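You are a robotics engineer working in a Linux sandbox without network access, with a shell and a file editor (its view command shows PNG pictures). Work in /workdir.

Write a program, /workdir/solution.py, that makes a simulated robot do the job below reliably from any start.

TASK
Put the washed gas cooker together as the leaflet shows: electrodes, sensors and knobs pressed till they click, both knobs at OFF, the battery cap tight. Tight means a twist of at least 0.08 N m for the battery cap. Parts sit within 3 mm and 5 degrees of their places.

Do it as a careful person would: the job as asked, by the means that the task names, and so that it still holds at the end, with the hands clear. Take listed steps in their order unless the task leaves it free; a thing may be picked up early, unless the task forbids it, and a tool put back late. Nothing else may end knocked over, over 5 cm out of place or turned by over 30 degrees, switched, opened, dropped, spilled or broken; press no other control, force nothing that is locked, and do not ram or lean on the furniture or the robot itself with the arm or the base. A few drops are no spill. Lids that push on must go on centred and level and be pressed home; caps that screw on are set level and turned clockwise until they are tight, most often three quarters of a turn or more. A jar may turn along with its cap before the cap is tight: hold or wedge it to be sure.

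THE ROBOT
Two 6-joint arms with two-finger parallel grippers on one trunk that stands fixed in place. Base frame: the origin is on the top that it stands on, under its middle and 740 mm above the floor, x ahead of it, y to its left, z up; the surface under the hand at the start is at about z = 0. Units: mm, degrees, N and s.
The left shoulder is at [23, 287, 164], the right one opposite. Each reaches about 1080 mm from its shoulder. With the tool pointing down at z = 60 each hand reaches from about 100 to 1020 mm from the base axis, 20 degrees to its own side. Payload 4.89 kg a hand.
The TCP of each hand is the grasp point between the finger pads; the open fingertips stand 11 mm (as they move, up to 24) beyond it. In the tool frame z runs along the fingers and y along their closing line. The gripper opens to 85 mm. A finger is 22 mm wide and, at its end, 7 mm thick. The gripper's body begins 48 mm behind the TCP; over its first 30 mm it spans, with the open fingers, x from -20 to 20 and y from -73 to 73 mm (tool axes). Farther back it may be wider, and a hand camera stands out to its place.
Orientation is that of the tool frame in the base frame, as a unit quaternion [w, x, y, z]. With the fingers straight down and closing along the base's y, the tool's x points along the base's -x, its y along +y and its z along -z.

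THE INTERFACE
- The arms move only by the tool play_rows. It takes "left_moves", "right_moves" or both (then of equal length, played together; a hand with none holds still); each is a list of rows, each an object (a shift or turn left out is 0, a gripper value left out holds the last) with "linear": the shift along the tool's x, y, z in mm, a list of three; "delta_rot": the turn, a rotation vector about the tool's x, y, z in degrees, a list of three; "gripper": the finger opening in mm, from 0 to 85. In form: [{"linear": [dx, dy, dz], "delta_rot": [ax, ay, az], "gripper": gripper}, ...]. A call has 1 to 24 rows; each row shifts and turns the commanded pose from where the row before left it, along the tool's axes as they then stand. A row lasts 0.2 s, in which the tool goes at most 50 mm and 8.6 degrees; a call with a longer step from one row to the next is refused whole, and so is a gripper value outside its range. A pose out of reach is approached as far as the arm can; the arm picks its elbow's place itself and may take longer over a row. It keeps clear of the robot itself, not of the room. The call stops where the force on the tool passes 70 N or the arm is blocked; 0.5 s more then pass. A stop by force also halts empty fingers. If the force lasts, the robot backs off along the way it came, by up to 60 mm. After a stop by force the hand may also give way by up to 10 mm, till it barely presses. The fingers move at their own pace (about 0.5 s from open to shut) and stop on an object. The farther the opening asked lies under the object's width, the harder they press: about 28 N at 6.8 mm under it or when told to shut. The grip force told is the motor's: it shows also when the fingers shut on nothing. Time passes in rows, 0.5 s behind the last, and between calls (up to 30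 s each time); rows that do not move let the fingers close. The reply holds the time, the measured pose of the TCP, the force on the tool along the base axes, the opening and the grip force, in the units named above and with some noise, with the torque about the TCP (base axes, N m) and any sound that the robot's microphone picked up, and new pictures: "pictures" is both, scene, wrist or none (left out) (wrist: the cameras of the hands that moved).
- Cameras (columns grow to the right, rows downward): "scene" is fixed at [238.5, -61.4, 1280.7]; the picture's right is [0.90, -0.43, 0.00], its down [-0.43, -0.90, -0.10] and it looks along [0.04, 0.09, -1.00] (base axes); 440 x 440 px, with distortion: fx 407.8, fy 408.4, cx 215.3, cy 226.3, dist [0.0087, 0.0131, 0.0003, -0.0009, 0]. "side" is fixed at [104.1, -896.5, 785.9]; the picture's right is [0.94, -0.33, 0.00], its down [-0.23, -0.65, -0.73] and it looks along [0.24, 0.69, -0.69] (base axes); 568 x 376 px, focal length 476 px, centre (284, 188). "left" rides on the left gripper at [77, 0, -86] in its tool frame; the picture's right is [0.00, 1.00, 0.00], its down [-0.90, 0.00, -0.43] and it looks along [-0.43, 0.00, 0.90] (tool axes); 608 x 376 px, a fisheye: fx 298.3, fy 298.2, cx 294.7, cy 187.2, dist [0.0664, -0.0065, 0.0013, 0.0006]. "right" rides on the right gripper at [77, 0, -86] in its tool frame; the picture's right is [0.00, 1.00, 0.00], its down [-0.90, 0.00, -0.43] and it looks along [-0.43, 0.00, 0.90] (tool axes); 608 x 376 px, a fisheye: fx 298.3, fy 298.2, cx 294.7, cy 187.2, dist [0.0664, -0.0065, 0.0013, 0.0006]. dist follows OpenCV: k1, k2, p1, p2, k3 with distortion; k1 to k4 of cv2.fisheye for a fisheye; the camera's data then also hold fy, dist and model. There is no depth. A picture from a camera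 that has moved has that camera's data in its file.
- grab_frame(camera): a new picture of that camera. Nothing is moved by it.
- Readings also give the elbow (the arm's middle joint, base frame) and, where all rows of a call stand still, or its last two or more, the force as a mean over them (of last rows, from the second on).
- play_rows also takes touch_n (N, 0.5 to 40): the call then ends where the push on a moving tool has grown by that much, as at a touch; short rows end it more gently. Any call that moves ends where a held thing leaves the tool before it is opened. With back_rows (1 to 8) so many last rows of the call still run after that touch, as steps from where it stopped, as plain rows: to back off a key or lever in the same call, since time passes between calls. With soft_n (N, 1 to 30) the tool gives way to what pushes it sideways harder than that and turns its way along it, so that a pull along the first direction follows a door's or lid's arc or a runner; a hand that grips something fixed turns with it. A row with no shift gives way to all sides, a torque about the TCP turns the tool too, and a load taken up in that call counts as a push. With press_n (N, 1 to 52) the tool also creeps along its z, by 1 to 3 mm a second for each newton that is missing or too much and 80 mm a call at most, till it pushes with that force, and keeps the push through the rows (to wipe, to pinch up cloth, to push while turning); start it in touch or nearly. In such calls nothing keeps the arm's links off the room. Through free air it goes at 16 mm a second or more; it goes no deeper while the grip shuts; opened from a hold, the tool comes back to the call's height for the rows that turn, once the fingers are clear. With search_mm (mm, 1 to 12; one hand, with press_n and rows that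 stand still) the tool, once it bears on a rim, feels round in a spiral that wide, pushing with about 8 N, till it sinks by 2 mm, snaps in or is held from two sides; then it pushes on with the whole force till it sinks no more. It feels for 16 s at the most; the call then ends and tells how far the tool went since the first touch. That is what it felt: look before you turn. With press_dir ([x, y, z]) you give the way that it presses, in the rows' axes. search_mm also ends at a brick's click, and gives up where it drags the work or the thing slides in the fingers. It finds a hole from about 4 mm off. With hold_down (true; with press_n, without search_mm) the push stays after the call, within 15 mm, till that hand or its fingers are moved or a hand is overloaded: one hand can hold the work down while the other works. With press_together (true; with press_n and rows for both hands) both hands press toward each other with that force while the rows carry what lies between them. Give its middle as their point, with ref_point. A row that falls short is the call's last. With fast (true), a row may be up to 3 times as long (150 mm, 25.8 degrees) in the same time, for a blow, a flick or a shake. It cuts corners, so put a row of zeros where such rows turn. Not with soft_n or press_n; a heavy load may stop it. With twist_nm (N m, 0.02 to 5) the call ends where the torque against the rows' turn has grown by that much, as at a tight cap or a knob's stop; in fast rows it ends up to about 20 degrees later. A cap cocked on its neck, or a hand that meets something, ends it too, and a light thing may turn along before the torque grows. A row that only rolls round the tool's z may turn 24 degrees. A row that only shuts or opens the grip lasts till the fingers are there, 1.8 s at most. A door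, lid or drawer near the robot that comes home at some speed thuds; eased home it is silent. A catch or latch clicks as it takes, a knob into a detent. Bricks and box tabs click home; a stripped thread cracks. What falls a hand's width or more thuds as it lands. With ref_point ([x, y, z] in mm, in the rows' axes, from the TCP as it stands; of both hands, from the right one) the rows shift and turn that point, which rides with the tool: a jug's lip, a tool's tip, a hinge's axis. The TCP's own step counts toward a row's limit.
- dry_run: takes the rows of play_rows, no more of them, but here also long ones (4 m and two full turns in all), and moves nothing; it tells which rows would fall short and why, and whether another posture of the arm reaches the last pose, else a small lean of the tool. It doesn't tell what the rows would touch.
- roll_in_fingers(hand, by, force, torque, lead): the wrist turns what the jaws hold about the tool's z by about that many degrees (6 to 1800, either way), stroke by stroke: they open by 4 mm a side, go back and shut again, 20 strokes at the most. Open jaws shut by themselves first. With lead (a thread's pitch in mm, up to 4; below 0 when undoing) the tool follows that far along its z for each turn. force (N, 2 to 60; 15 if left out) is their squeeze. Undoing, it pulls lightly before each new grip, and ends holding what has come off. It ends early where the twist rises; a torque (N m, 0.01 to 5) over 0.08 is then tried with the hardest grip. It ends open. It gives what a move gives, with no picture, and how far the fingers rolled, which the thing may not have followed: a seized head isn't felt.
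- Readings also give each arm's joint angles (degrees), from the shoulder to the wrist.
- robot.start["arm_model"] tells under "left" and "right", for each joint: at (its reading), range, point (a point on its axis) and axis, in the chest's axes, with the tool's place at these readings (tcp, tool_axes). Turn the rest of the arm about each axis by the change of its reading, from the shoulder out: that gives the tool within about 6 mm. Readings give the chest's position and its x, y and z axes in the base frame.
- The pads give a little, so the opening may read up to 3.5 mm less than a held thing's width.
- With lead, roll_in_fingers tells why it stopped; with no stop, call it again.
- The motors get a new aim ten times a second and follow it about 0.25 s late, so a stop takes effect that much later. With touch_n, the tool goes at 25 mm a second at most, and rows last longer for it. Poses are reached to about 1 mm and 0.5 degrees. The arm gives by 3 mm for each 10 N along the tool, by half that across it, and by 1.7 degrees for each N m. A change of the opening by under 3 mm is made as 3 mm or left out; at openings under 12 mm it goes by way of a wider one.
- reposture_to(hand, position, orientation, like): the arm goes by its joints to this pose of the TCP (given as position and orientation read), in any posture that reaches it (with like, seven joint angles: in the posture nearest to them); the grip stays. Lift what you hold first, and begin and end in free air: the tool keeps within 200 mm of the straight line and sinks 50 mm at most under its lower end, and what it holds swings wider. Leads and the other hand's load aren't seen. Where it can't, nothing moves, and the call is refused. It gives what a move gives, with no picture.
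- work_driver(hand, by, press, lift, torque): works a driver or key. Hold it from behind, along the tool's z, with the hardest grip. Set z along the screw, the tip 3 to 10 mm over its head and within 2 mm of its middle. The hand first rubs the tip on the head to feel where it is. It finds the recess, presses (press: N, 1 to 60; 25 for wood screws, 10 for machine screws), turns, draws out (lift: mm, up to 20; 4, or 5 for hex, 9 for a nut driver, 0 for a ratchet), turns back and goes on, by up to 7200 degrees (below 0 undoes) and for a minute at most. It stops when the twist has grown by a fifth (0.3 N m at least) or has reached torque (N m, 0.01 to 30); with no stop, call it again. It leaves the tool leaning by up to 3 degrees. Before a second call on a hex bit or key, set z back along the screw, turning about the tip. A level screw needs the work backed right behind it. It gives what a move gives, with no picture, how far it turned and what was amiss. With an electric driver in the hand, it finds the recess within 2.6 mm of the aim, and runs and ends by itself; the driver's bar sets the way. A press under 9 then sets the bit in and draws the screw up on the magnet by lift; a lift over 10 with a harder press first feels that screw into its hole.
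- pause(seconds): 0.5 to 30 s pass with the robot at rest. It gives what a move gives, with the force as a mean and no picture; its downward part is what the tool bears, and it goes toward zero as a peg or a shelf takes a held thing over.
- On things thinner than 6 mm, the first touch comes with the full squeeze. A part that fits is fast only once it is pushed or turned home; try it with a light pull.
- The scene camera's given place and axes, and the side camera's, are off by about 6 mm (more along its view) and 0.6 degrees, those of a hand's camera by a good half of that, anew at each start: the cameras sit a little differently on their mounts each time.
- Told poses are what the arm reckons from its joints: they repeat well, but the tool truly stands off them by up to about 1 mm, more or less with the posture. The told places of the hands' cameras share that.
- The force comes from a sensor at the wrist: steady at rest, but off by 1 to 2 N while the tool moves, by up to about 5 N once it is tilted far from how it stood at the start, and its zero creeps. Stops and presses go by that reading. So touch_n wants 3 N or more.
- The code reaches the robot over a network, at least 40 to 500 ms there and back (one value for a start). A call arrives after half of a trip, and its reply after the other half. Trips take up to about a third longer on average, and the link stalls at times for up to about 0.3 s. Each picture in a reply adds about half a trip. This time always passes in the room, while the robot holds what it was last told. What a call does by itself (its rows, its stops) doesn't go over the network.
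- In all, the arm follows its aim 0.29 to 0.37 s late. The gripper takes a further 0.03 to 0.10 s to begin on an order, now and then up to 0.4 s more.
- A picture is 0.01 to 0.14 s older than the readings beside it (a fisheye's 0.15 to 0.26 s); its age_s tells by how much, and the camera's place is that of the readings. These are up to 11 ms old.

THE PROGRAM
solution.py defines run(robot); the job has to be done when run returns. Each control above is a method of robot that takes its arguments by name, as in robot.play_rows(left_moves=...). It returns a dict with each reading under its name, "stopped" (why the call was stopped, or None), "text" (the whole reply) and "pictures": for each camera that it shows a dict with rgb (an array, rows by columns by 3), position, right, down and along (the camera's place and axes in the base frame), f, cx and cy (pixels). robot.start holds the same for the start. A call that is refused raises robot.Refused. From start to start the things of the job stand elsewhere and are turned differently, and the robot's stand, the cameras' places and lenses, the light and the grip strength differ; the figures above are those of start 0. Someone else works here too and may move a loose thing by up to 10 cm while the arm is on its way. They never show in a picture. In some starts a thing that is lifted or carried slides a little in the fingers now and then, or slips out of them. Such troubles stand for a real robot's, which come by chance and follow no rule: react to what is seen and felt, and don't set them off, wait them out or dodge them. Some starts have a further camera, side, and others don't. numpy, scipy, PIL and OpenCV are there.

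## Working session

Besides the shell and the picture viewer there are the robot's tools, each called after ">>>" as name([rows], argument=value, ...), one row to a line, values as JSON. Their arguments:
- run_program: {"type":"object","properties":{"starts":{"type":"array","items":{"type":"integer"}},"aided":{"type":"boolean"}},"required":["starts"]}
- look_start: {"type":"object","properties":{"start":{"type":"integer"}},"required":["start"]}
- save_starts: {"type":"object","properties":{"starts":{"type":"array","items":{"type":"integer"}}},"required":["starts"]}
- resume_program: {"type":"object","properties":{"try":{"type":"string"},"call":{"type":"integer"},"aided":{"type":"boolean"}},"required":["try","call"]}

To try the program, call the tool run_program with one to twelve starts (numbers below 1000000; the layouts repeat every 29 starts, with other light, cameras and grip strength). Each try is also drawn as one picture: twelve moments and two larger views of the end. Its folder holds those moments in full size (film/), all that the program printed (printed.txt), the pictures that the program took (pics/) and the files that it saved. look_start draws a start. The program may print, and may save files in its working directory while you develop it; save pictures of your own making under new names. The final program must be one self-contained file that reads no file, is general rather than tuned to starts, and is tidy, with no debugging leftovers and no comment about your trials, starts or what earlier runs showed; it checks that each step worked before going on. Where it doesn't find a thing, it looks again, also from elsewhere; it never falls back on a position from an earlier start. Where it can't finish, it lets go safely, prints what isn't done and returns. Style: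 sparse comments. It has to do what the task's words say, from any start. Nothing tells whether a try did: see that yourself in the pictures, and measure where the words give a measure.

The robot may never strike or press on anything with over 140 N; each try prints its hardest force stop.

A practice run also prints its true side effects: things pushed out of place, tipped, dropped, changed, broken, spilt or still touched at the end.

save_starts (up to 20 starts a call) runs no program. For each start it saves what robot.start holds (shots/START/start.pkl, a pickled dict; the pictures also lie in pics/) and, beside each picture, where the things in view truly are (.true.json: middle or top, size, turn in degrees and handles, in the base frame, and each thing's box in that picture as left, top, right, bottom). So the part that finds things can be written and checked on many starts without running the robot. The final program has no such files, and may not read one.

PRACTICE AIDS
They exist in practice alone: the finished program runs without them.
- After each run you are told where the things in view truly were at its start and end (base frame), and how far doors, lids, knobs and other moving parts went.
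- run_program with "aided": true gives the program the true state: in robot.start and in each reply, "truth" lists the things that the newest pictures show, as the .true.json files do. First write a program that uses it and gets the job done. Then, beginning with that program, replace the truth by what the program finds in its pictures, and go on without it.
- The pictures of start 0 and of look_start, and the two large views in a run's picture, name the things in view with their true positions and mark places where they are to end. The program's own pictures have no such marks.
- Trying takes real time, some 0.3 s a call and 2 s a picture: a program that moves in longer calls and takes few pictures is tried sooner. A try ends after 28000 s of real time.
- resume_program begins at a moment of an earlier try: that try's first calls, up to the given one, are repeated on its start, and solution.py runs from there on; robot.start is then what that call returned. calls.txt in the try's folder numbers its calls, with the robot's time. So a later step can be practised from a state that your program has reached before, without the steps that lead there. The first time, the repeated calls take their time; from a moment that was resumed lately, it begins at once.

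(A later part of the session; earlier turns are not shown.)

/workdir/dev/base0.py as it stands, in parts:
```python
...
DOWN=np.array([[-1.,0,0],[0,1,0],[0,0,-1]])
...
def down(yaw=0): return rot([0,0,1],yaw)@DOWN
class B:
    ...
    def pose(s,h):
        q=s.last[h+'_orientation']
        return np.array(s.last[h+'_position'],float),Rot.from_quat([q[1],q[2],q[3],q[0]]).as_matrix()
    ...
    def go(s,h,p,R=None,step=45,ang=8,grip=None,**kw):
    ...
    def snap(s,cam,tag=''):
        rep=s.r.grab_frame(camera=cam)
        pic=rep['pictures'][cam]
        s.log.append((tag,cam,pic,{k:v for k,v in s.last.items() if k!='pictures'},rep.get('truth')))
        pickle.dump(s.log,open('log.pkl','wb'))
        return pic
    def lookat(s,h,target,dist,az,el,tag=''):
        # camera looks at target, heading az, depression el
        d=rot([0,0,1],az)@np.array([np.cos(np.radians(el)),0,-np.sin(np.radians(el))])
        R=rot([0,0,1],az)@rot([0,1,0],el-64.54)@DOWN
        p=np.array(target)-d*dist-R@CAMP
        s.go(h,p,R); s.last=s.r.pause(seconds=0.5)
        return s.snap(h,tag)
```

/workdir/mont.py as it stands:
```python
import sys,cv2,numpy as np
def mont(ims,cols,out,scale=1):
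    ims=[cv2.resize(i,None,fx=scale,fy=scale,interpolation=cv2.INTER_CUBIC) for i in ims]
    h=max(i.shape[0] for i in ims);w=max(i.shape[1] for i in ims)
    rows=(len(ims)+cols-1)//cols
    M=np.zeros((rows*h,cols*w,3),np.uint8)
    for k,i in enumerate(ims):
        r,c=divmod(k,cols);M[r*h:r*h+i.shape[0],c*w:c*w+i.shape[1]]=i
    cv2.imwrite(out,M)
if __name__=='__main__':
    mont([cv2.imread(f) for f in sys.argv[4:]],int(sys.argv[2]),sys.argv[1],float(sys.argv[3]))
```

View /workdir/v/a.png

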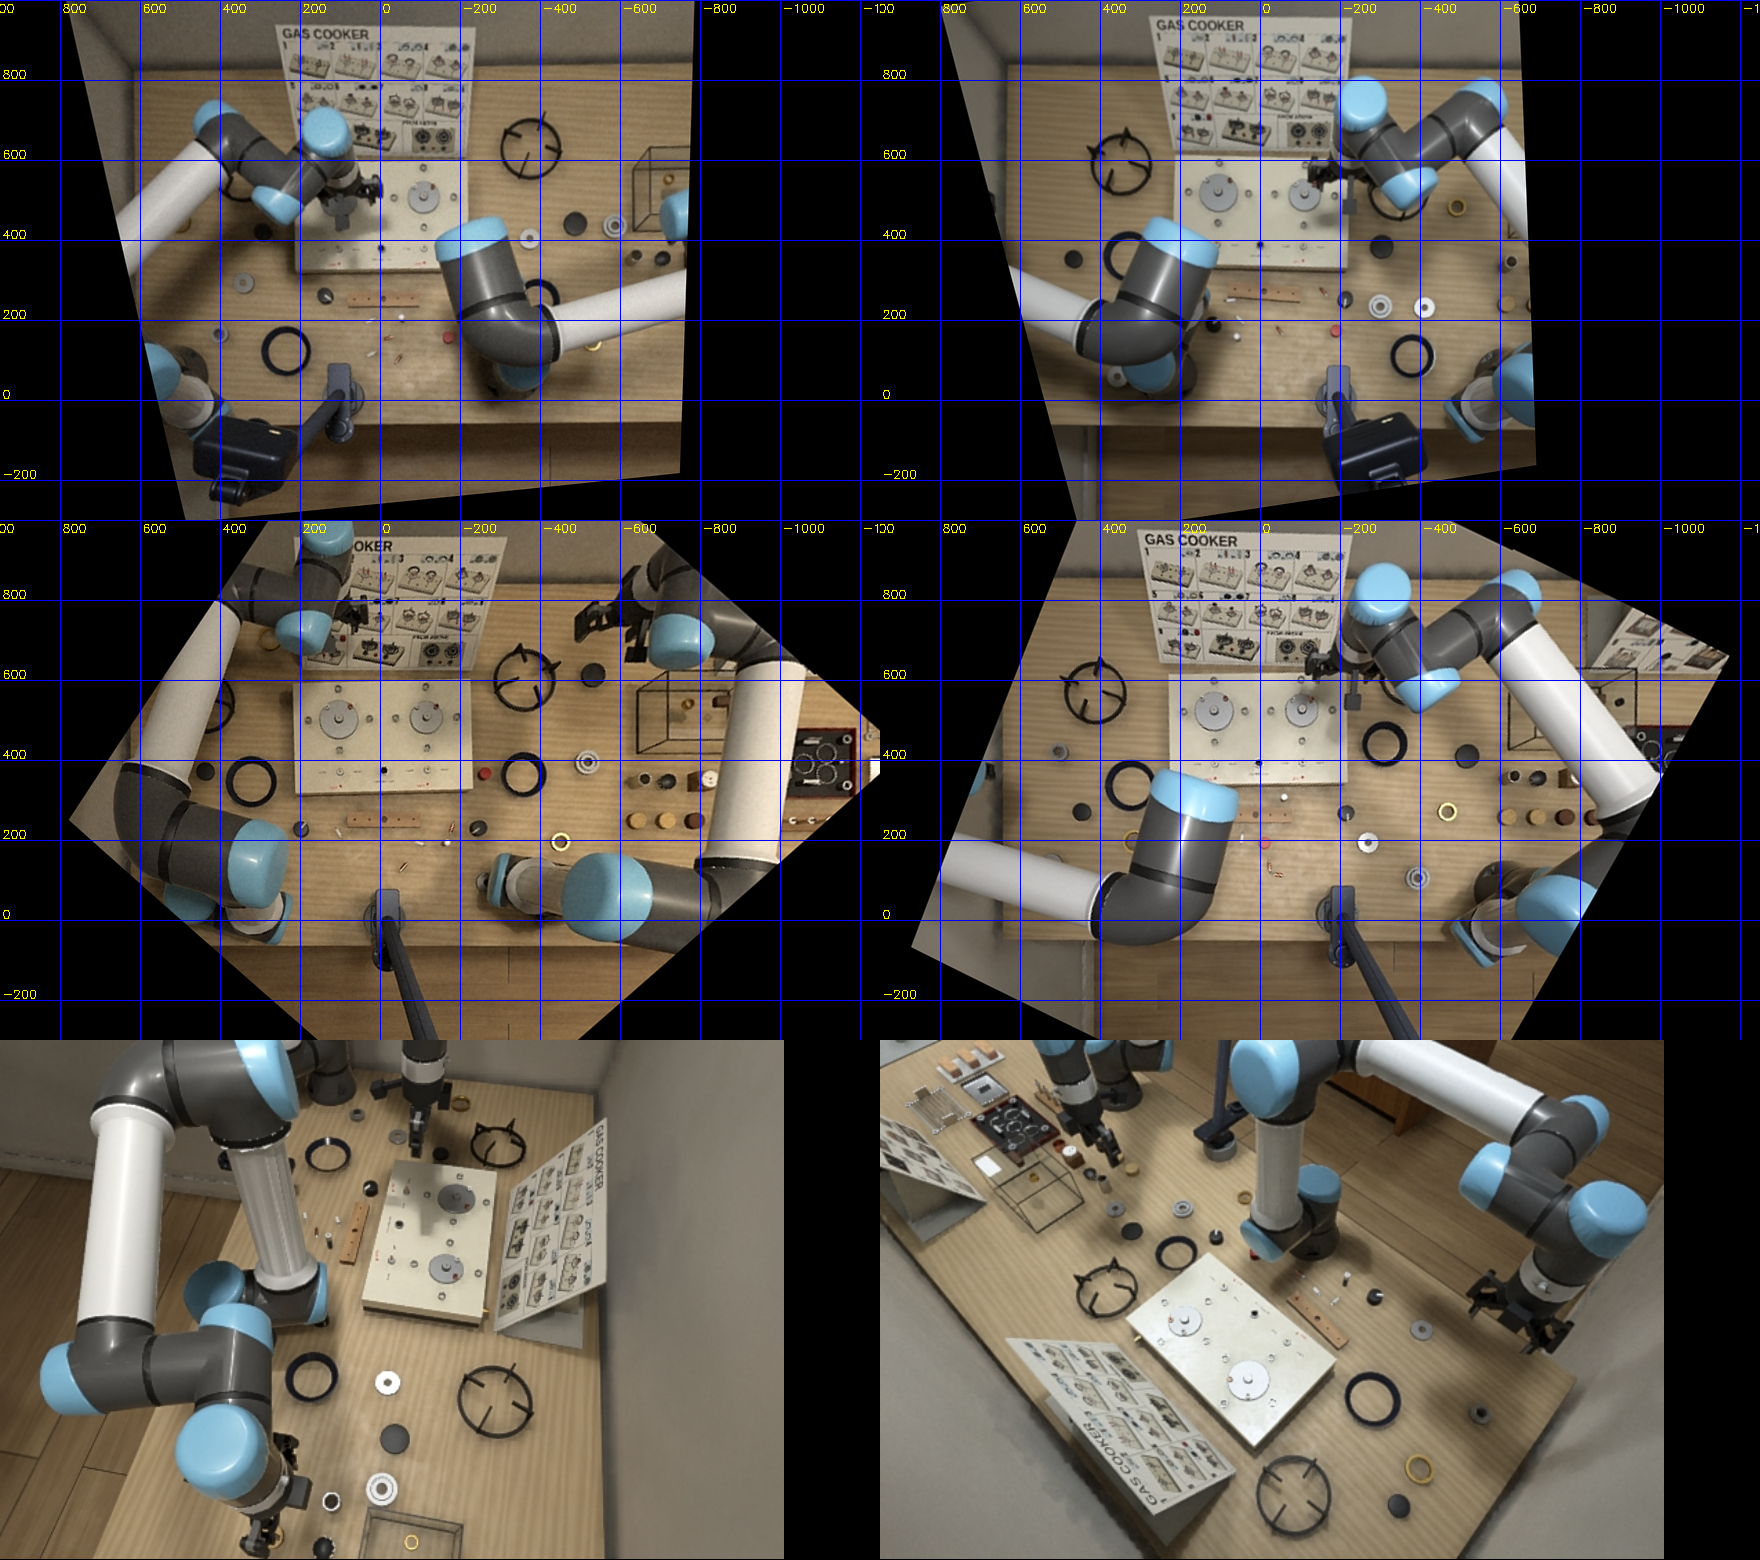

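```bash
cd /workdir; cat dev/base0.py > solution.py; cat >> solution.py <<'E'
def run(robot):
    b=B(robot)
    h='right'
    def show(tag):
        L=b.last
        p,R=b.pose(h)
        print(tag,L['time_s'],p,np.round(np.degrees(Rot.from_matrix(R@DOWN.T).as_rotvec()),2),L[h+'_contact_force'],L.get(h+'_mean force'),L[h+'_width'],L[h+'_grasp_force'],L['stopped'],{k:v for k,v in L.items() if not k.startswith(('left_','right_','chest','text','pictures','time','stopped'))})
    def play(rows,tag='',**kw):
        b.last=robot.play_rows(right_moves=rows,**kw); show(tag)
    b.go(h,[450,-420,100],down(0))
    for i in range(4): play([{}],'zero')
    for i in range(2): b.last=robot.pause(seconds=.5); show('pause')
    for i in range(4): play([{'linear':[0.3,0,0]}],'x.3')
    for i in range(3): play([{'linear':[0,-1,0]},{},{}],'y1')
    for i in range(3): play([{'delta_rot':[0,0.3,0]},{},{}],'r.3')
    for i in range(3):
        play([{'linear':[0,0,-40]},{},{}],'up'); play([{'linear':[0,0,40]},{},{}],'dn')
    b.go(h,[450,-430,40],down(0))
    for w in (85,60,40,20,9,0):
        play([{'gripper':w}],'grip')
        play([{'linear':[0,0,2]}]*20,'touch%d'%w,touch_n=3)
        b.last=robot.pause(seconds=.5); show('pause')
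        if w==85: print(b.last['text'])
        play([{'linear':[0,0,0]}]*3,'press',press_n=5)
        if w==85: print(b.last['text'])
        b.go(h,[450,-430,35],down(0))
    b.go(h,[450,-430,200],down(0))
    for w in (0,9,20,40,60):
        play([{'gripper':w}],'grip'); b.last=robot.pause(seconds=.5); b.snap(h,'w%d'%w)
    play([{'gripper':85}],'grip')
    b.go(h,[450,-334,200],down(0))
    b.lookat(h,[362,-334,8],230,-90,8,'ssr') if False else None
    b.go('left',[400,100,250],down(0))
    def look(h,name,t,views):
        for dist,az,el in views:
            b.lookat(h,t,dist,az,el,name)
        p,R=b.pose(h); b.go(h,[p[0],p[1],220],down(views[-1][1]))
    b.go(h,[600,-600,300],down(0))
    b.go('left',[250,-100,250],down(-90))
    look('left','kb',[242,-214,6],[(150,-90,64.5),(165,-90,88),(150,-90,30)])
    look('left','cfs',[289,-122,5],[(150,-90,64.5)])
    look('left','ssr',[362,-334,8],[(190,-60,18)])
    b.go('left',[400,300,250],down(0))
    b.go('left',[400,400,250],down(45))
    look('left','sbc',[450,529,8],[(150,45,64.5),(150,45,22)])
    b.go('left',[330,400,250],down(0))
    look('left','sbh',[307,471,8],[(150,0,64.5)])
    b.go('left',[400,300,250],down(0))
E
```

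```text
(no output)
```

>>> run_program(starts=[0])

```text
start 0: the program ran to its end; ended at 131 s after 108 calls; force stops 0; side effects: none; picture: runs/006_start0/film.png
truly, at the start (base frame, mm): gas cooker body middle [455.0, 11.0, 43.0], turned -91.0 degrees; large spill ring middle [190.0, 294.0, 8.0], turned 101.0 degrees; large burner head middle [272.0, -484.0, 10.0], turned 13.0 degrees; large flame ring middle [40.0, 190.0, 6.0], turned -7.0 degrees; large burner cap middle [525.0, -531.0, 7.0], turned -2.0 degrees; pan support middle [500.0, 354.0, 30.0], turned -168.0 degrees; knob bezel middle [140.0, -5.0, 4.0], turned -41.0 degrees; small spill ring middle [362.0, -334.0, 8.0], turned -120.0 degrees; small burner head middle [307.0, 471.0, 10.0], turned 83.0 degrees; small flame ring middle [193.0, -415.0, 6.0], turned -15.0 degrees; small burner cap middle [450.0, 529.0, 7.0], turned -156.0 degrees; pan support middle [580.0, -330.0, 30.0], turned 13.0 degrees; knob bezel middle [242.0, -214.0, 4.0], turned 176.0 degrees; ignition battery middle [244.0, 0.0, 29.0], turned -90.0 degrees; white spark electrode middle [257.0, 154.0, 5.0], turned 135.0 degrees; copper flame sensor middle [289.0, -122.0, 5.0], turned -90.0 degrees
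truly, at the end (base frame, mm): gas cooker body middle [455.0, 11.0, 43.0], turned -91.0 degrees; large spill ring middle [190.0, 294.0, 8.0], turned 101.0 degrees; large burner head middle [272.0, -484.0, 10.0], turned 13.0 degrees; large flame ring middle [40.0, 190.0, 6.0], turned -7.0 degrees; large burner cap middle [525.0, -531.0, 7.0], turned -2.0 degrees; pan support middle [500.0, 354.0, 30.0], turned -168.0 degrees; knob bezel middle [140.0, -5.0, 4.0], turned -41.0 degrees; small spill ring middle [362.0, -334.0, 8.0], turned -120.0 degrees; small burner head middle [307.0, 471.0, 10.0], turned 83.0 degrees; small flame ring middle [193.0, -415.0, 6.0], turned -15.0 degrees; small burner cap middle [450.0, 529.0, 7.0], turned -156.0 degrees; pan support middle [580.0, -330.0, 30.0], turned 13.0 degrees; knob bezel middle [242.0, -214.0, 4.0], turned 176.0 degrees; ignition battery middle [244.0, 0.0, 29.0], turned -90.0 degrees; white spark electrode middle [257.0, 154.0, 5.0], turned 135.0 degrees; copper flame sensor middle [289.0, -122.0, 5.0], turned -90.0 degrees
2 -0.6  0.3] 0.26 F [0.4, 0.3, 0.0] q [26.7, -4.5, 0.0, 108.6, 104.2, 90.1, 26.8] t 84.9
right go [ 600 -600  300] err [-1.  -0.8  1.6] 0.11 F [-0.6, 0.3, -1.0] q [-32.2, 8.5, 0.0, 87.5, 95.9, 90.0, -32.0] t 87.2
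left go [ 250 -100  250] err [-0.7 -0.1  0.1] 0.2 F [0.3, 0.6, -0.3] q [56.0, 7.5, 0.0, 96.3, 104.0, 90.0, -34.1] t 90.2
left go [ 242.  -226.5   55.4] err [1.8 4.7 7. ] 0.26 F [0.7, 1.0, -0.1] q [62.5, 32.5, 0.0, 91.2, 123.6, 90.0, -27.5] t 92.1
left go [ 242.  -244.6   61.4] err [ 1.8 22.9  1.3] 23.46 F [0.9, 1.1, 0.1] q [62.4, 32.4, 0.0, 91.3, 123.8, 90.0, -27.5] t 94.2
left go [ 242.  -196.3   53.8] err [-0.3  0.5 -0.1] 0.24 F [1.3, -0.3, 0.3] q [54.1, 28.3, 0.0, 120.1, 177.5, 70.8, -30.8] t 97.2
left go [ 241.7 -195.8  220. ] err [-0.3  0.3  0.1] 0.44 F [0.7, 0.4, -0.7] q [61.4, 20.3, 0.0, 84.7, 105.3, 89.7, -28.4] t 100.1
left go [ 289.  -134.5   54.4] err [ 5.1 -5.2 13.5] 2.29 F [4.4, -13.0, 26.7] q [55.1, 24.8, 0.0, 103.5, 130.0, 91.4, -35.6] t 101.8
left go [ 294.1 -139.6  220. ] err [  1.7   4.4 -13.5] 2.69 F [0.1, -0.1, -0.9] q [53.6, 16.7, 0.0, 91.0, 105.7, 88.5, -35.6] t 104.4
left go [ 329.3 -277.4   63.4] err [ 0.3 -0.8  0.8] 0.11 F [0.4, -0.2, -0.2] q [58.1, 40.6, 0.0, 106.3, 193.5, 88.7, -1.4] t 106.5
left go [ 329.4 -278.   220. ] err [0.5 0.1 0.5] 0.26 F [-0.1, 0.0, -0.4] q [58.5, 35.4, 0.0, 61.6, 97.2, 89.8, -1.5] t 109.8
left go [400 300 250] err [-0.7 -0.7  1.5] 0.26 F [-0.4, 0.0, 0.1] q [-2.2, -20.8, 0.0, 120.7, 99.7, 90.1, -2.2] t 113.2
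left go [400 400 250] err [0.7 0.5 0. ] 0.51 F [-0.3, 0.1, -0.1] q [-19.8, -24.3, 0.0, 123.1, 99.1, 90.1, 25.4] t 115.0
left go [458.8 537.8  57.4] err [-0.5 -1.  -0.7] 0.56 F [0.3, 0.2, 0.0] q [-35.3, 3.9, 0.0, 133.4, 136.9, 89.9, 9.8] t 116.9
left go [432.9 511.9  52.9] err [0.1 0.4 1.1] 1.18 F [-1.0, 0.9, -1.1] q [-26.6, 20.1, 0.0, 159.9, 220.0, 101.8, 13.9] t 120.0
left go [433.3 512.4 220. ] err [ 0.2 -0.8 -0.3] 0.25 F [-0.4, 0.1, -0.5] q [-34.1, -15.9, 0.0, 122.3, 106.6, 90.1, 10.7] t 123.2
left go [330 400 250] err [-0.3  0.  -0.1] 0.53 F [0.4, 0.4, -0.2] q [-25.2, -37.3, 0.0, 128.9, 91.8, 90.3, -25.0] t 125.1
left go [319.5 471.   57.4] err [-0.6 -1.2 -0.1] 0.5 F [0.2, 0.4, 0.0] q [-41.5, -23.6, 0.0, 153.9, 129.8, 90.0, -41.7] t 127.0
left go [318.9 469.8 220. ] err [ 0.3  0.7 -0.3] 0.34 F [0.4, 0.2, -0.6] q [-41.7, -38.4, 0.0, 133.6, 95.3, 89.8, -41.4] t 129.7
left go [400 300 250] err [-0.8 -0.8 -0.4] 0.28 F [-0.3, -0.4, -0.5] q [-2.1, -20.8, 0.0, 121.0, 100.1, 90.2, -2.2] t 131.4
```

```bash
cd /workdir; grep -v -E '^(left_|right_|chest|time_s)' runs/006_start0/printed.txt | head -64 | cut -c1-260 | sed 's/None//g'; python3 - <<'E'
import pickle,cv2,numpy as np
from mont import mont
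L=pickle.load(open('runs/006_start0/log.pkl','rb'))
ims=[cv2.rotate(l[2]['rgb'][...,::-1].copy(),cv2.ROTATE_180) for l in L]
print([(i,l[0]) for i,l in enumerate(L)])
def crop(i,w=150,h=110,x=313,y=188,g=.7): 
    c=ims[i][max(0,y-h//2):y+h//2,max(0,x-w//2):x+w//2]
    return (255*(c/max(c.max(),1))**g).astype(np.uint8)
mont([cv2.resize(crop(i,400,280,y=140,g=.5),None,fx=.5,fy=.5,interpolation=cv2.INTER_AREA) for i in (0,1,3)]+[crop(i,200,140) for i in (5,7,9,10,11,12)],3,'v/b.png',3)
E
```

```text
right go [ 450 -420  100] err [-0.2 -0.6 -0.9] 0.23 F [0.5, 0.1, 0.2] q [-20.3, -5.3, 0.0, 134.1, 128.7, 89.9, -20.3] t 2.1
zero 3.0 [ 450.1 -420.3   99.4] [0.   0.11 0.  ] [0.6, 0.1, 0.4] [0.69, 0.17, 0.26] 85.2 0.0  {"right joints allow a turn about the tool's z of": [190.0, -150.0]}
zero 3.8 [ 450.1 -420.3   99.5] [0.   0.11 0.  ] [0.7, 0.1, 0.4] [0.68, 0.14, 0.29] 85.2 0.1  {"right joints allow a turn about the tool's z of": [190.0, -150.0]}
zero 4.7 [ 450.1 -420.3   99.4] [0.   0.11 0.  ] [0.5, 0.2, 0.2] [0.68, 0.16, 0.27] 85.2 0.0  {"right joints allow a turn about the tool's z of": [190.0, -150.0]}
zero 5.6 [ 450.1 -420.3   99.5] [0.   0.11 0.  ] [0.6, 0.2, 0.4] [0.66, 0.15, 0.28] 85.2 0.1  {"right joints allow a turn about the tool's z of": [190.0, -150.0]}
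pause 6.7 [ 450.1 -420.3   99.5] [0.   0.11 0.  ] [0.5, 0.2, 0.2] [0.66, 0.13, 0.28] 85.2 0.1  {}
pause 7.7 [ 450.1 -420.3   99.5] [0.   0.11 0.  ] [0.6, 0.0, 0.1] [0.68, 0.16, 0.27] 85.2 0.1  {}
x.3 8.7 [ 450.1 -420.3   99.5] [0.   0.11 0.  ] [0.5, 0.1, 0.4]  85.2 0.1  {"right joints allow a turn about the tool's z of": [190.0, -150.0]}
x.3 9.6 [ 450.1 -420.3   99.5] [0.   0.11 0.  ] [0.7, 0.1, 0.2]  85.2 0.0  {"right joints allow a turn about the tool's z of": [190.0, -150.0]}
x.3 10.4 [ 448.8 -420.7   99.4] [0.   0.11 0.  ] [0.3, 0.4, 0.2]  85.2 0.0  {"right joints allow a turn about the tool's z of": [190.0, -150.0]}
x.3 11.3 [ 448.9 -420.7   99.5] [0.   0.11 0.  ] [-0.1, 0.2, 0.2]  85.2 0.0  {"right joints allow a turn about the tool's z of": [190.0, -150.0]}
y1 12.6 [ 448.9 -420.7   99.5] [0.   0.11 0.  ] [0.1, 0.3, -0.1] [0.2, 0.27, 0.17] 85.2 0.2  {"right joints allow a turn about the tool's z of": [190.0, -150.0]}
y1 13.9 [ 449.5 -422.    99.4] [0.   0.11 0.  ] [0.2, 0.1, -0.3] [0.24, 0.09, -0.38] 85.2 0.1  {"right joints allow a turn about the tool's z of": [190.0, -150.0]}
y1 15.1 [ 449.  -422.9   99.6] [0.   0.11 0.  ] [0.1, -0.5, -0.5] [0.02, -0.51, -0.6] 85.2 0.1  {"right joints allow a turn about the tool's z of": [190.0, -150.0]}
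r.3 16.4 [ 449.  -422.9   99.6] [0.   0.11 0.  ] [0.0, -0.6, -0.5] [0.0, -0.49, -0.58] 85.2 0.0  {"right joints allow a turn about the tool's z of": [190.0, -150.0]}
r.3 17.7 [ 449.1 -422.9   99.6] [0.23 0.46 0.  ] [0.0, 0.0, -0.6] [0.06, -0.04, -0.6] 85.2 0.2  {"right joints allow a turn about the tool's z of": [190.0, -150.0]}
r.3 19.0 [ 449.1 -422.8   99.5] [-0.23  0.69  0.  ] [-0.2, -0.1, -0.4] [-0.14, -0.12, -0.29] 85.2 0.1  {"right joints allow a turn about the tool's z of": [190.0, -150.0]}
up 20.2 [ 449.9 -423.6  139.9] [-0.23  0.69  0.  ] [0.1, -0.9, -1.5] [-0.41, -0.46, -0.67] 85.2 0.1  {"right joints allow a turn about the tool's z of": [190.0, -150.0]}
dn 21.5 [ 449.2 -423.1   99.9] [-0.23  0.69  0.  ] [-0.9, -0.3, 0.3] [-0.21, -0.27, -0.38] 85.2 0.0  {"right joints allow a turn about the tool's z of": [190.0, -150.0]}
up 22.8 [ 449.4 -423.3  139.6] [-0.23  0.69  0.  ] [-0.5, -0.3, -0.8] [-0.68, -0.39, -0.44] 85.2 0.1  {"right joints allow a turn about the tool's z of": [190.0, -150.0]}
dn 24.1 [ 448.5 -423.    99.8] [-0.23  0.69  0.  ] [-0.1, -0.1, 0.2] [0.37, -0.17, -0.22] 85.2 0.1  {"right joints allow a turn about the tool's z of": [190.0, -150.0]}
up 25.3 [ 449.3 -423.3  139.8] [-0.23  0.69  0.  ] [-0.1, -0.5, -0.7] [-0.52, -0.17, -0.22] 85.2 0.1  {"right joints allow a turn about the tool's z of": [190.0, -150.0]}
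dn 26.6 [ 449.3 -423.6  100.1] [-0.23  0.69  0.  ] [-0.8, -0.1, -0.6] [-0.31, -0.34, -0.58] 85.2 0.0  {"right joints allow a turn about the tool's z of": [190.0, -150.0]}
right go [ 450 -430   40] err [-0.1  0.7  0. ] 0.36 F [-0.5, -1.2, 0.2] q [-21.5, 3.1, 0.0, 138.3, 141.0, 90.0, -21.4] t 27.7
grip 28.6 [ 449.8 -429.1   40. ] [0.   0.34 0.  ] [-0.4, -1.2, 0.1] [-0.41, -1.28, 0.18] 85.2 0.1  {"right joints allow a turn about the tool's z of": [190.0, -150.0]}
touch85 32.5 [ 449.7 -429.7   10.7] [0.   0.23 0.  ] [-0.1, -0.2, 1.1]  85.2 0.4 stopped in row 17 (right hand): the force on the tool changed by as much as was asked; the commanded pose now lies on the row's line, as far along as the tool got {"right join
pause 33.5 [ 449.8 -429.7   10.7] [0.   0.34 0.  ] [0.0, 0.1, 1.2] [-0.04, -0.11, 1.09] 85.2 0.3  {}
press 34.8 [ 449.8 -429.7   10.6] [0.   0.23 0.  ] [-2.2, 0.4, 6.5] [-1.14, 0.12, 4.58] 85.2 0.9  {"right joints allow a turn about the tool's z of": [190.0, -150.0]}
right joints allow a turn about the tool's z of: [190.0, -150.0]
right go [ 450 -430   35] err [-0.5 -0.6 -1.4] 0.41 F [-0.8, -0.3, -1.5] q [-21.9, 3.9, 0.0, 139.0, 142.9, 89.6, -21.9] t 35.7
grip 37.0 [ 449.4 -430.4   33.5] [ 0.46 -0.23  0.  ] [-0.2, -0.1, -0.7] [-0.29, -0.02, -0.97] 60.0 0.0  {"right joints allow a turn about the tool's z of": [190.0, -150.0]}
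touch60 39.5 [ 449.5 -430.1   18.9] [ 0.34 -0.23  0.  ] [-0.1, -0.2, 0.4]  60.0 0.0 stopped in row 9 (right hand): the force on the tool changed by as much as was asked; the commanded pose now lies on the row's line, as far along as the tool got {"right jo
pause 40.5 [ 449.5 -430.1   18.9] [ 0.34 -0.23  0.  ] [-0.1, -0.1, 0.7] [-0.03, 0.06, 0.56] 60.0 0.1  {}
press 41.8 [ 449.6 -429.8   18.5] [ 0.    0.   -0.11] [-2.6, -1.1, 6.5] [-1.68, -0.47, 4.97] 60.9 1.1  {"right joints allow a turn about the tool's z of": [190.0, -150.0]}
right go [ 450 -430   35] err [ 0.3  0.1 -1.3] 0.16 F [-0.7, -0.5, -0.8] q [-21.6, 4.0, 0.0, 138.9, 142.9, 90.0, -21.5] t 42.7
grip 44.1 [ 450.3 -429.9   33.6] [ 0.   -0.11 -0.11] [-0.5, -0.4, -0.6] [-0.57, -0.34, -0.56] 40.0 0.1  {"right joints allow a turn about the tool's z of": [190.0, -150.0]}
touch40 46.3 [ 450.  -430.3   22.1] [ 0.    0.   -0.11] [-0.8, -0.4, 0.8]  40.0 0.0 stopped in row 8 (right hand): the force on the tool changed by as much as was asked; the commanded pose now lies on the row's line, as far along as the tool got {"right jo
pause 47.4 [ 450.  -430.3   22.2] [ 0.    0.   -0.11] [-1.1, -0.4, 0.6] [-0.86, -0.45, 0.68] 40.0 0.0  {}
press 48.7 [ 450.1 -430.3   22.1] [ 0.    0.   -0.11] [-2.3, -0.1, 6.0] [-2.06, -0.13, 4.93] 40.5 0.1  {"right joints allow a turn about the tool's z of": [190.0, -150.0]}
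right go [ 450 -430   35] err [ 0.1  0.  -2. ] 0.16 F [0.5, -0.1, -0.6] q [-21.6, 4.1, 0.0, 138.9, 143.1, 90.0, -21.5] t 49.5
grip 50.6 [ 450.1 -430.    33. ] [ 0.   -0.11  0.46] [0.5, -0.2, -0.7] [0.4, -0.24, -0.75] 20.1 0.2  {"right joints allow a turn about the tool's z of": [190.0, -150.0]}
touch20 52.6 [ 450.2 -430.    24. ] [ 0.   -0.11  0.46] [-0.2, -0.9, 1.0]  20.4 0.0 stopped in row 7 (right hand): the force on the tool changed by as much as was asked; the commanded pose now lies on the row's line, as far along as the tool got {"right jo
pause 53.7 [ 450.1 -430.    24. ] [ 0.   -0.11  0.46] [-0.3, -0.8, 0.8] [-0.32, -0.8, 0.85] 20.4 0.0  {}
press 55.0 [ 450.2 -430.    24. ] [0.   0.   0.46] [-1.8, -0.5, 6.1] [-1.57, -0.46, 4.97] 20.4 0.3  {"right joints allow a turn about the tool's z of": [190.0, -150.0]}
right go [ 450 -430   35] err [-0.7  0.2 -1.7] 0.16 F [-0.1, 0.0, -0.3] q [-21.5, 3.9, 0.0, 139.0, 143.0, 90.0, -21.4] t 55.9
grip 56.9 [ 449.4 -429.9   33.2] [ 0.    0.   -0.11] [-0.1, 0.1, -0.2] [-0.13, 0.07, -0.28] 8.3 0.0  {"right joints allow a turn about the tool's z of": [190.0, -150.0]}
touch9 58.8 [ 449.5 -429.6   24.1] [ 0.    0.   -0.11] [0.2, -0.5, 0.5]  8.3 0.1 stopped in row 7 (right hand): the force on the tool changed by as much as was asked; the commanded pose now lies on the row's line, as far along as the tool got {"right joint
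pause 59.9 [ 449.4 -429.6   24.1] [ 0.    0.   -0.11] [0.1, -0.6, 0.4] [0.15, -0.54, 0.54] 8.3 0.1  {}
press 61.2 [ 449.5 -429.6   24. ] [ 0.    0.   -0.11] [-1.4, 0.1, 6.0] [-1.06, -0.19, 4.72] 8.3 0.1  {"right joints allow a turn about the tool's z of": [190.0, -150.0]}
right go [ 450 -430   35] err [ 0.5 -0.3 -2.1] 0.16 F [-0.5, -0.5, -0.8] q [-21.6, 4.2, 0.0, 138.9, 143.1, 90.0, -21.5] t 62.0
grip 63.1 [ 450.5 -430.3   32.9] [ 0.   -0.11 -0.11] [-0.4, -0.5, -1.1] [-0.55, -0.52, -0.93] 0.0 22.8  {"right joints allow a turn about the tool's z of": [190.0, -150.0]}
touch0 65.1 [ 450.5 -430.1   23.8] [ 0.    0.   -0.11] [-0.1, 0.2, 0.3]  0.0 22.1 stopped in row 7 (right hand): the force on the tool changed by as much as was asked; the commanded pose now lies on the row's line, as far along as the tool got {"right join
pause 66.2 [ 450.4 -430.1   23.8] [ 0.   -0.11 -0.11] [-0.6, 0.0, -0.2] [-0.24, 0.21, -0.01] 0.0 22.9  {}
press 67.5 [ 450.4 -430.1   23.8] [ 0.    0.   -0.11] [-1.8, 0.8, 5.3] [-1.68, 0.69, 4.6] 0.0 22.7  {"right joints allow a turn about the tool's z of": [190.0, -150.0]}
right go [ 450 -430   35] err [-0.6  0.4 -2.5] 0.16 F [0.3, 0.4, -1.1] q [-21.5, 4.1, 0.0, 139.1, 143.2, 90.0, -21.4] t 68.3
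right go [ 450 -430  200] err [ 0.2 -0.8  0.2] 0.28 F [-0.1, 0.1, -1.0] q [-21.6, -13.9, 0.0, 124.0, 110.3, 90.0, -21.5] t 69.8
grip 70.7 [ 450.3 -431.1  200.2] [ 0.    0.   -0.11] [0.0, 0.0, -1.2] [0.11, 0.02, -1.02] 0.0 22.2  {"right joints allow a turn about the tool's z of": [190.0, -150.0]}
grip 73.0 [ 450.3 -431.1  200.2] [ 0.   -0.11 -0.11] [0.2, 0.1, -1.0] [0.11, -0.02, -1.01] 10.0 0.0  {"right joints allow a turn about the tool's z of": [190.0, -150.0]}
grip 75.3 [ 450.4 -431.   200.2] [ 0.   -0.11 -0.11] [0.2, 0.1, -1.0] [0.11, 0.0, -1.04] 20.1 0.1  {"right joints allow a turn about the tool's z of": [190.0, -150.0]}
grip 77.6 [ 450.3 -431.   200.2] [ 0.   -0.11 -0.11] [0.2, 0.1, -1.1] [0.12, -0.01, -1.02] 40.0 0.1  {"right joints allow a turn about the tool's z of": [190.0, -150.0]}
grip 79.9 [ 450.3 -431.   200.1] [ 0.   -0.11 -0.11] [0.1, 0.0, -1.1] [0.12, -0.01, -1.03] 60.0 0.1  {"right joints allow a turn about the tool's z of": [190.0, -150.0]}
grip 82.1 [ 450.3 -431.   200.1] [ 0.   -0.11 -0.11] [0.3, 0.1, -0.8] [0.11, 0.0, -1.03] 84.8 0.0  {"right joints allow a turn about the tool's z of": [190.0, -150.0]}
right go [ 450 -334  200] err [0.2 0.  0.2] 0.56 F [-0.5, -0.4, -0.5] q [-7.3, -12.2, 0.0, 122.7, 110.2, 89.8, -7.6] t 83.4
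left go [400 100 250] err [-0.2 -0.6  0.3] 0.26 F [0.4, 0.3, 0.0] q [26.7, -4.5, 0.0, 108.6, 104.2, 90.1, 26.8] t 84.9
[(0, 'w0'), (1, 'w9'), (2, 'w20'), (3, 'w40'), (4, 'w60'), (5, 'kb'), (6, 'kb'), (7, 'kb'), (8, 'cfs'), (9, 'ssr'), (10, 'sbc'), (11, 'sbc'), (12, 'sbh')]
```

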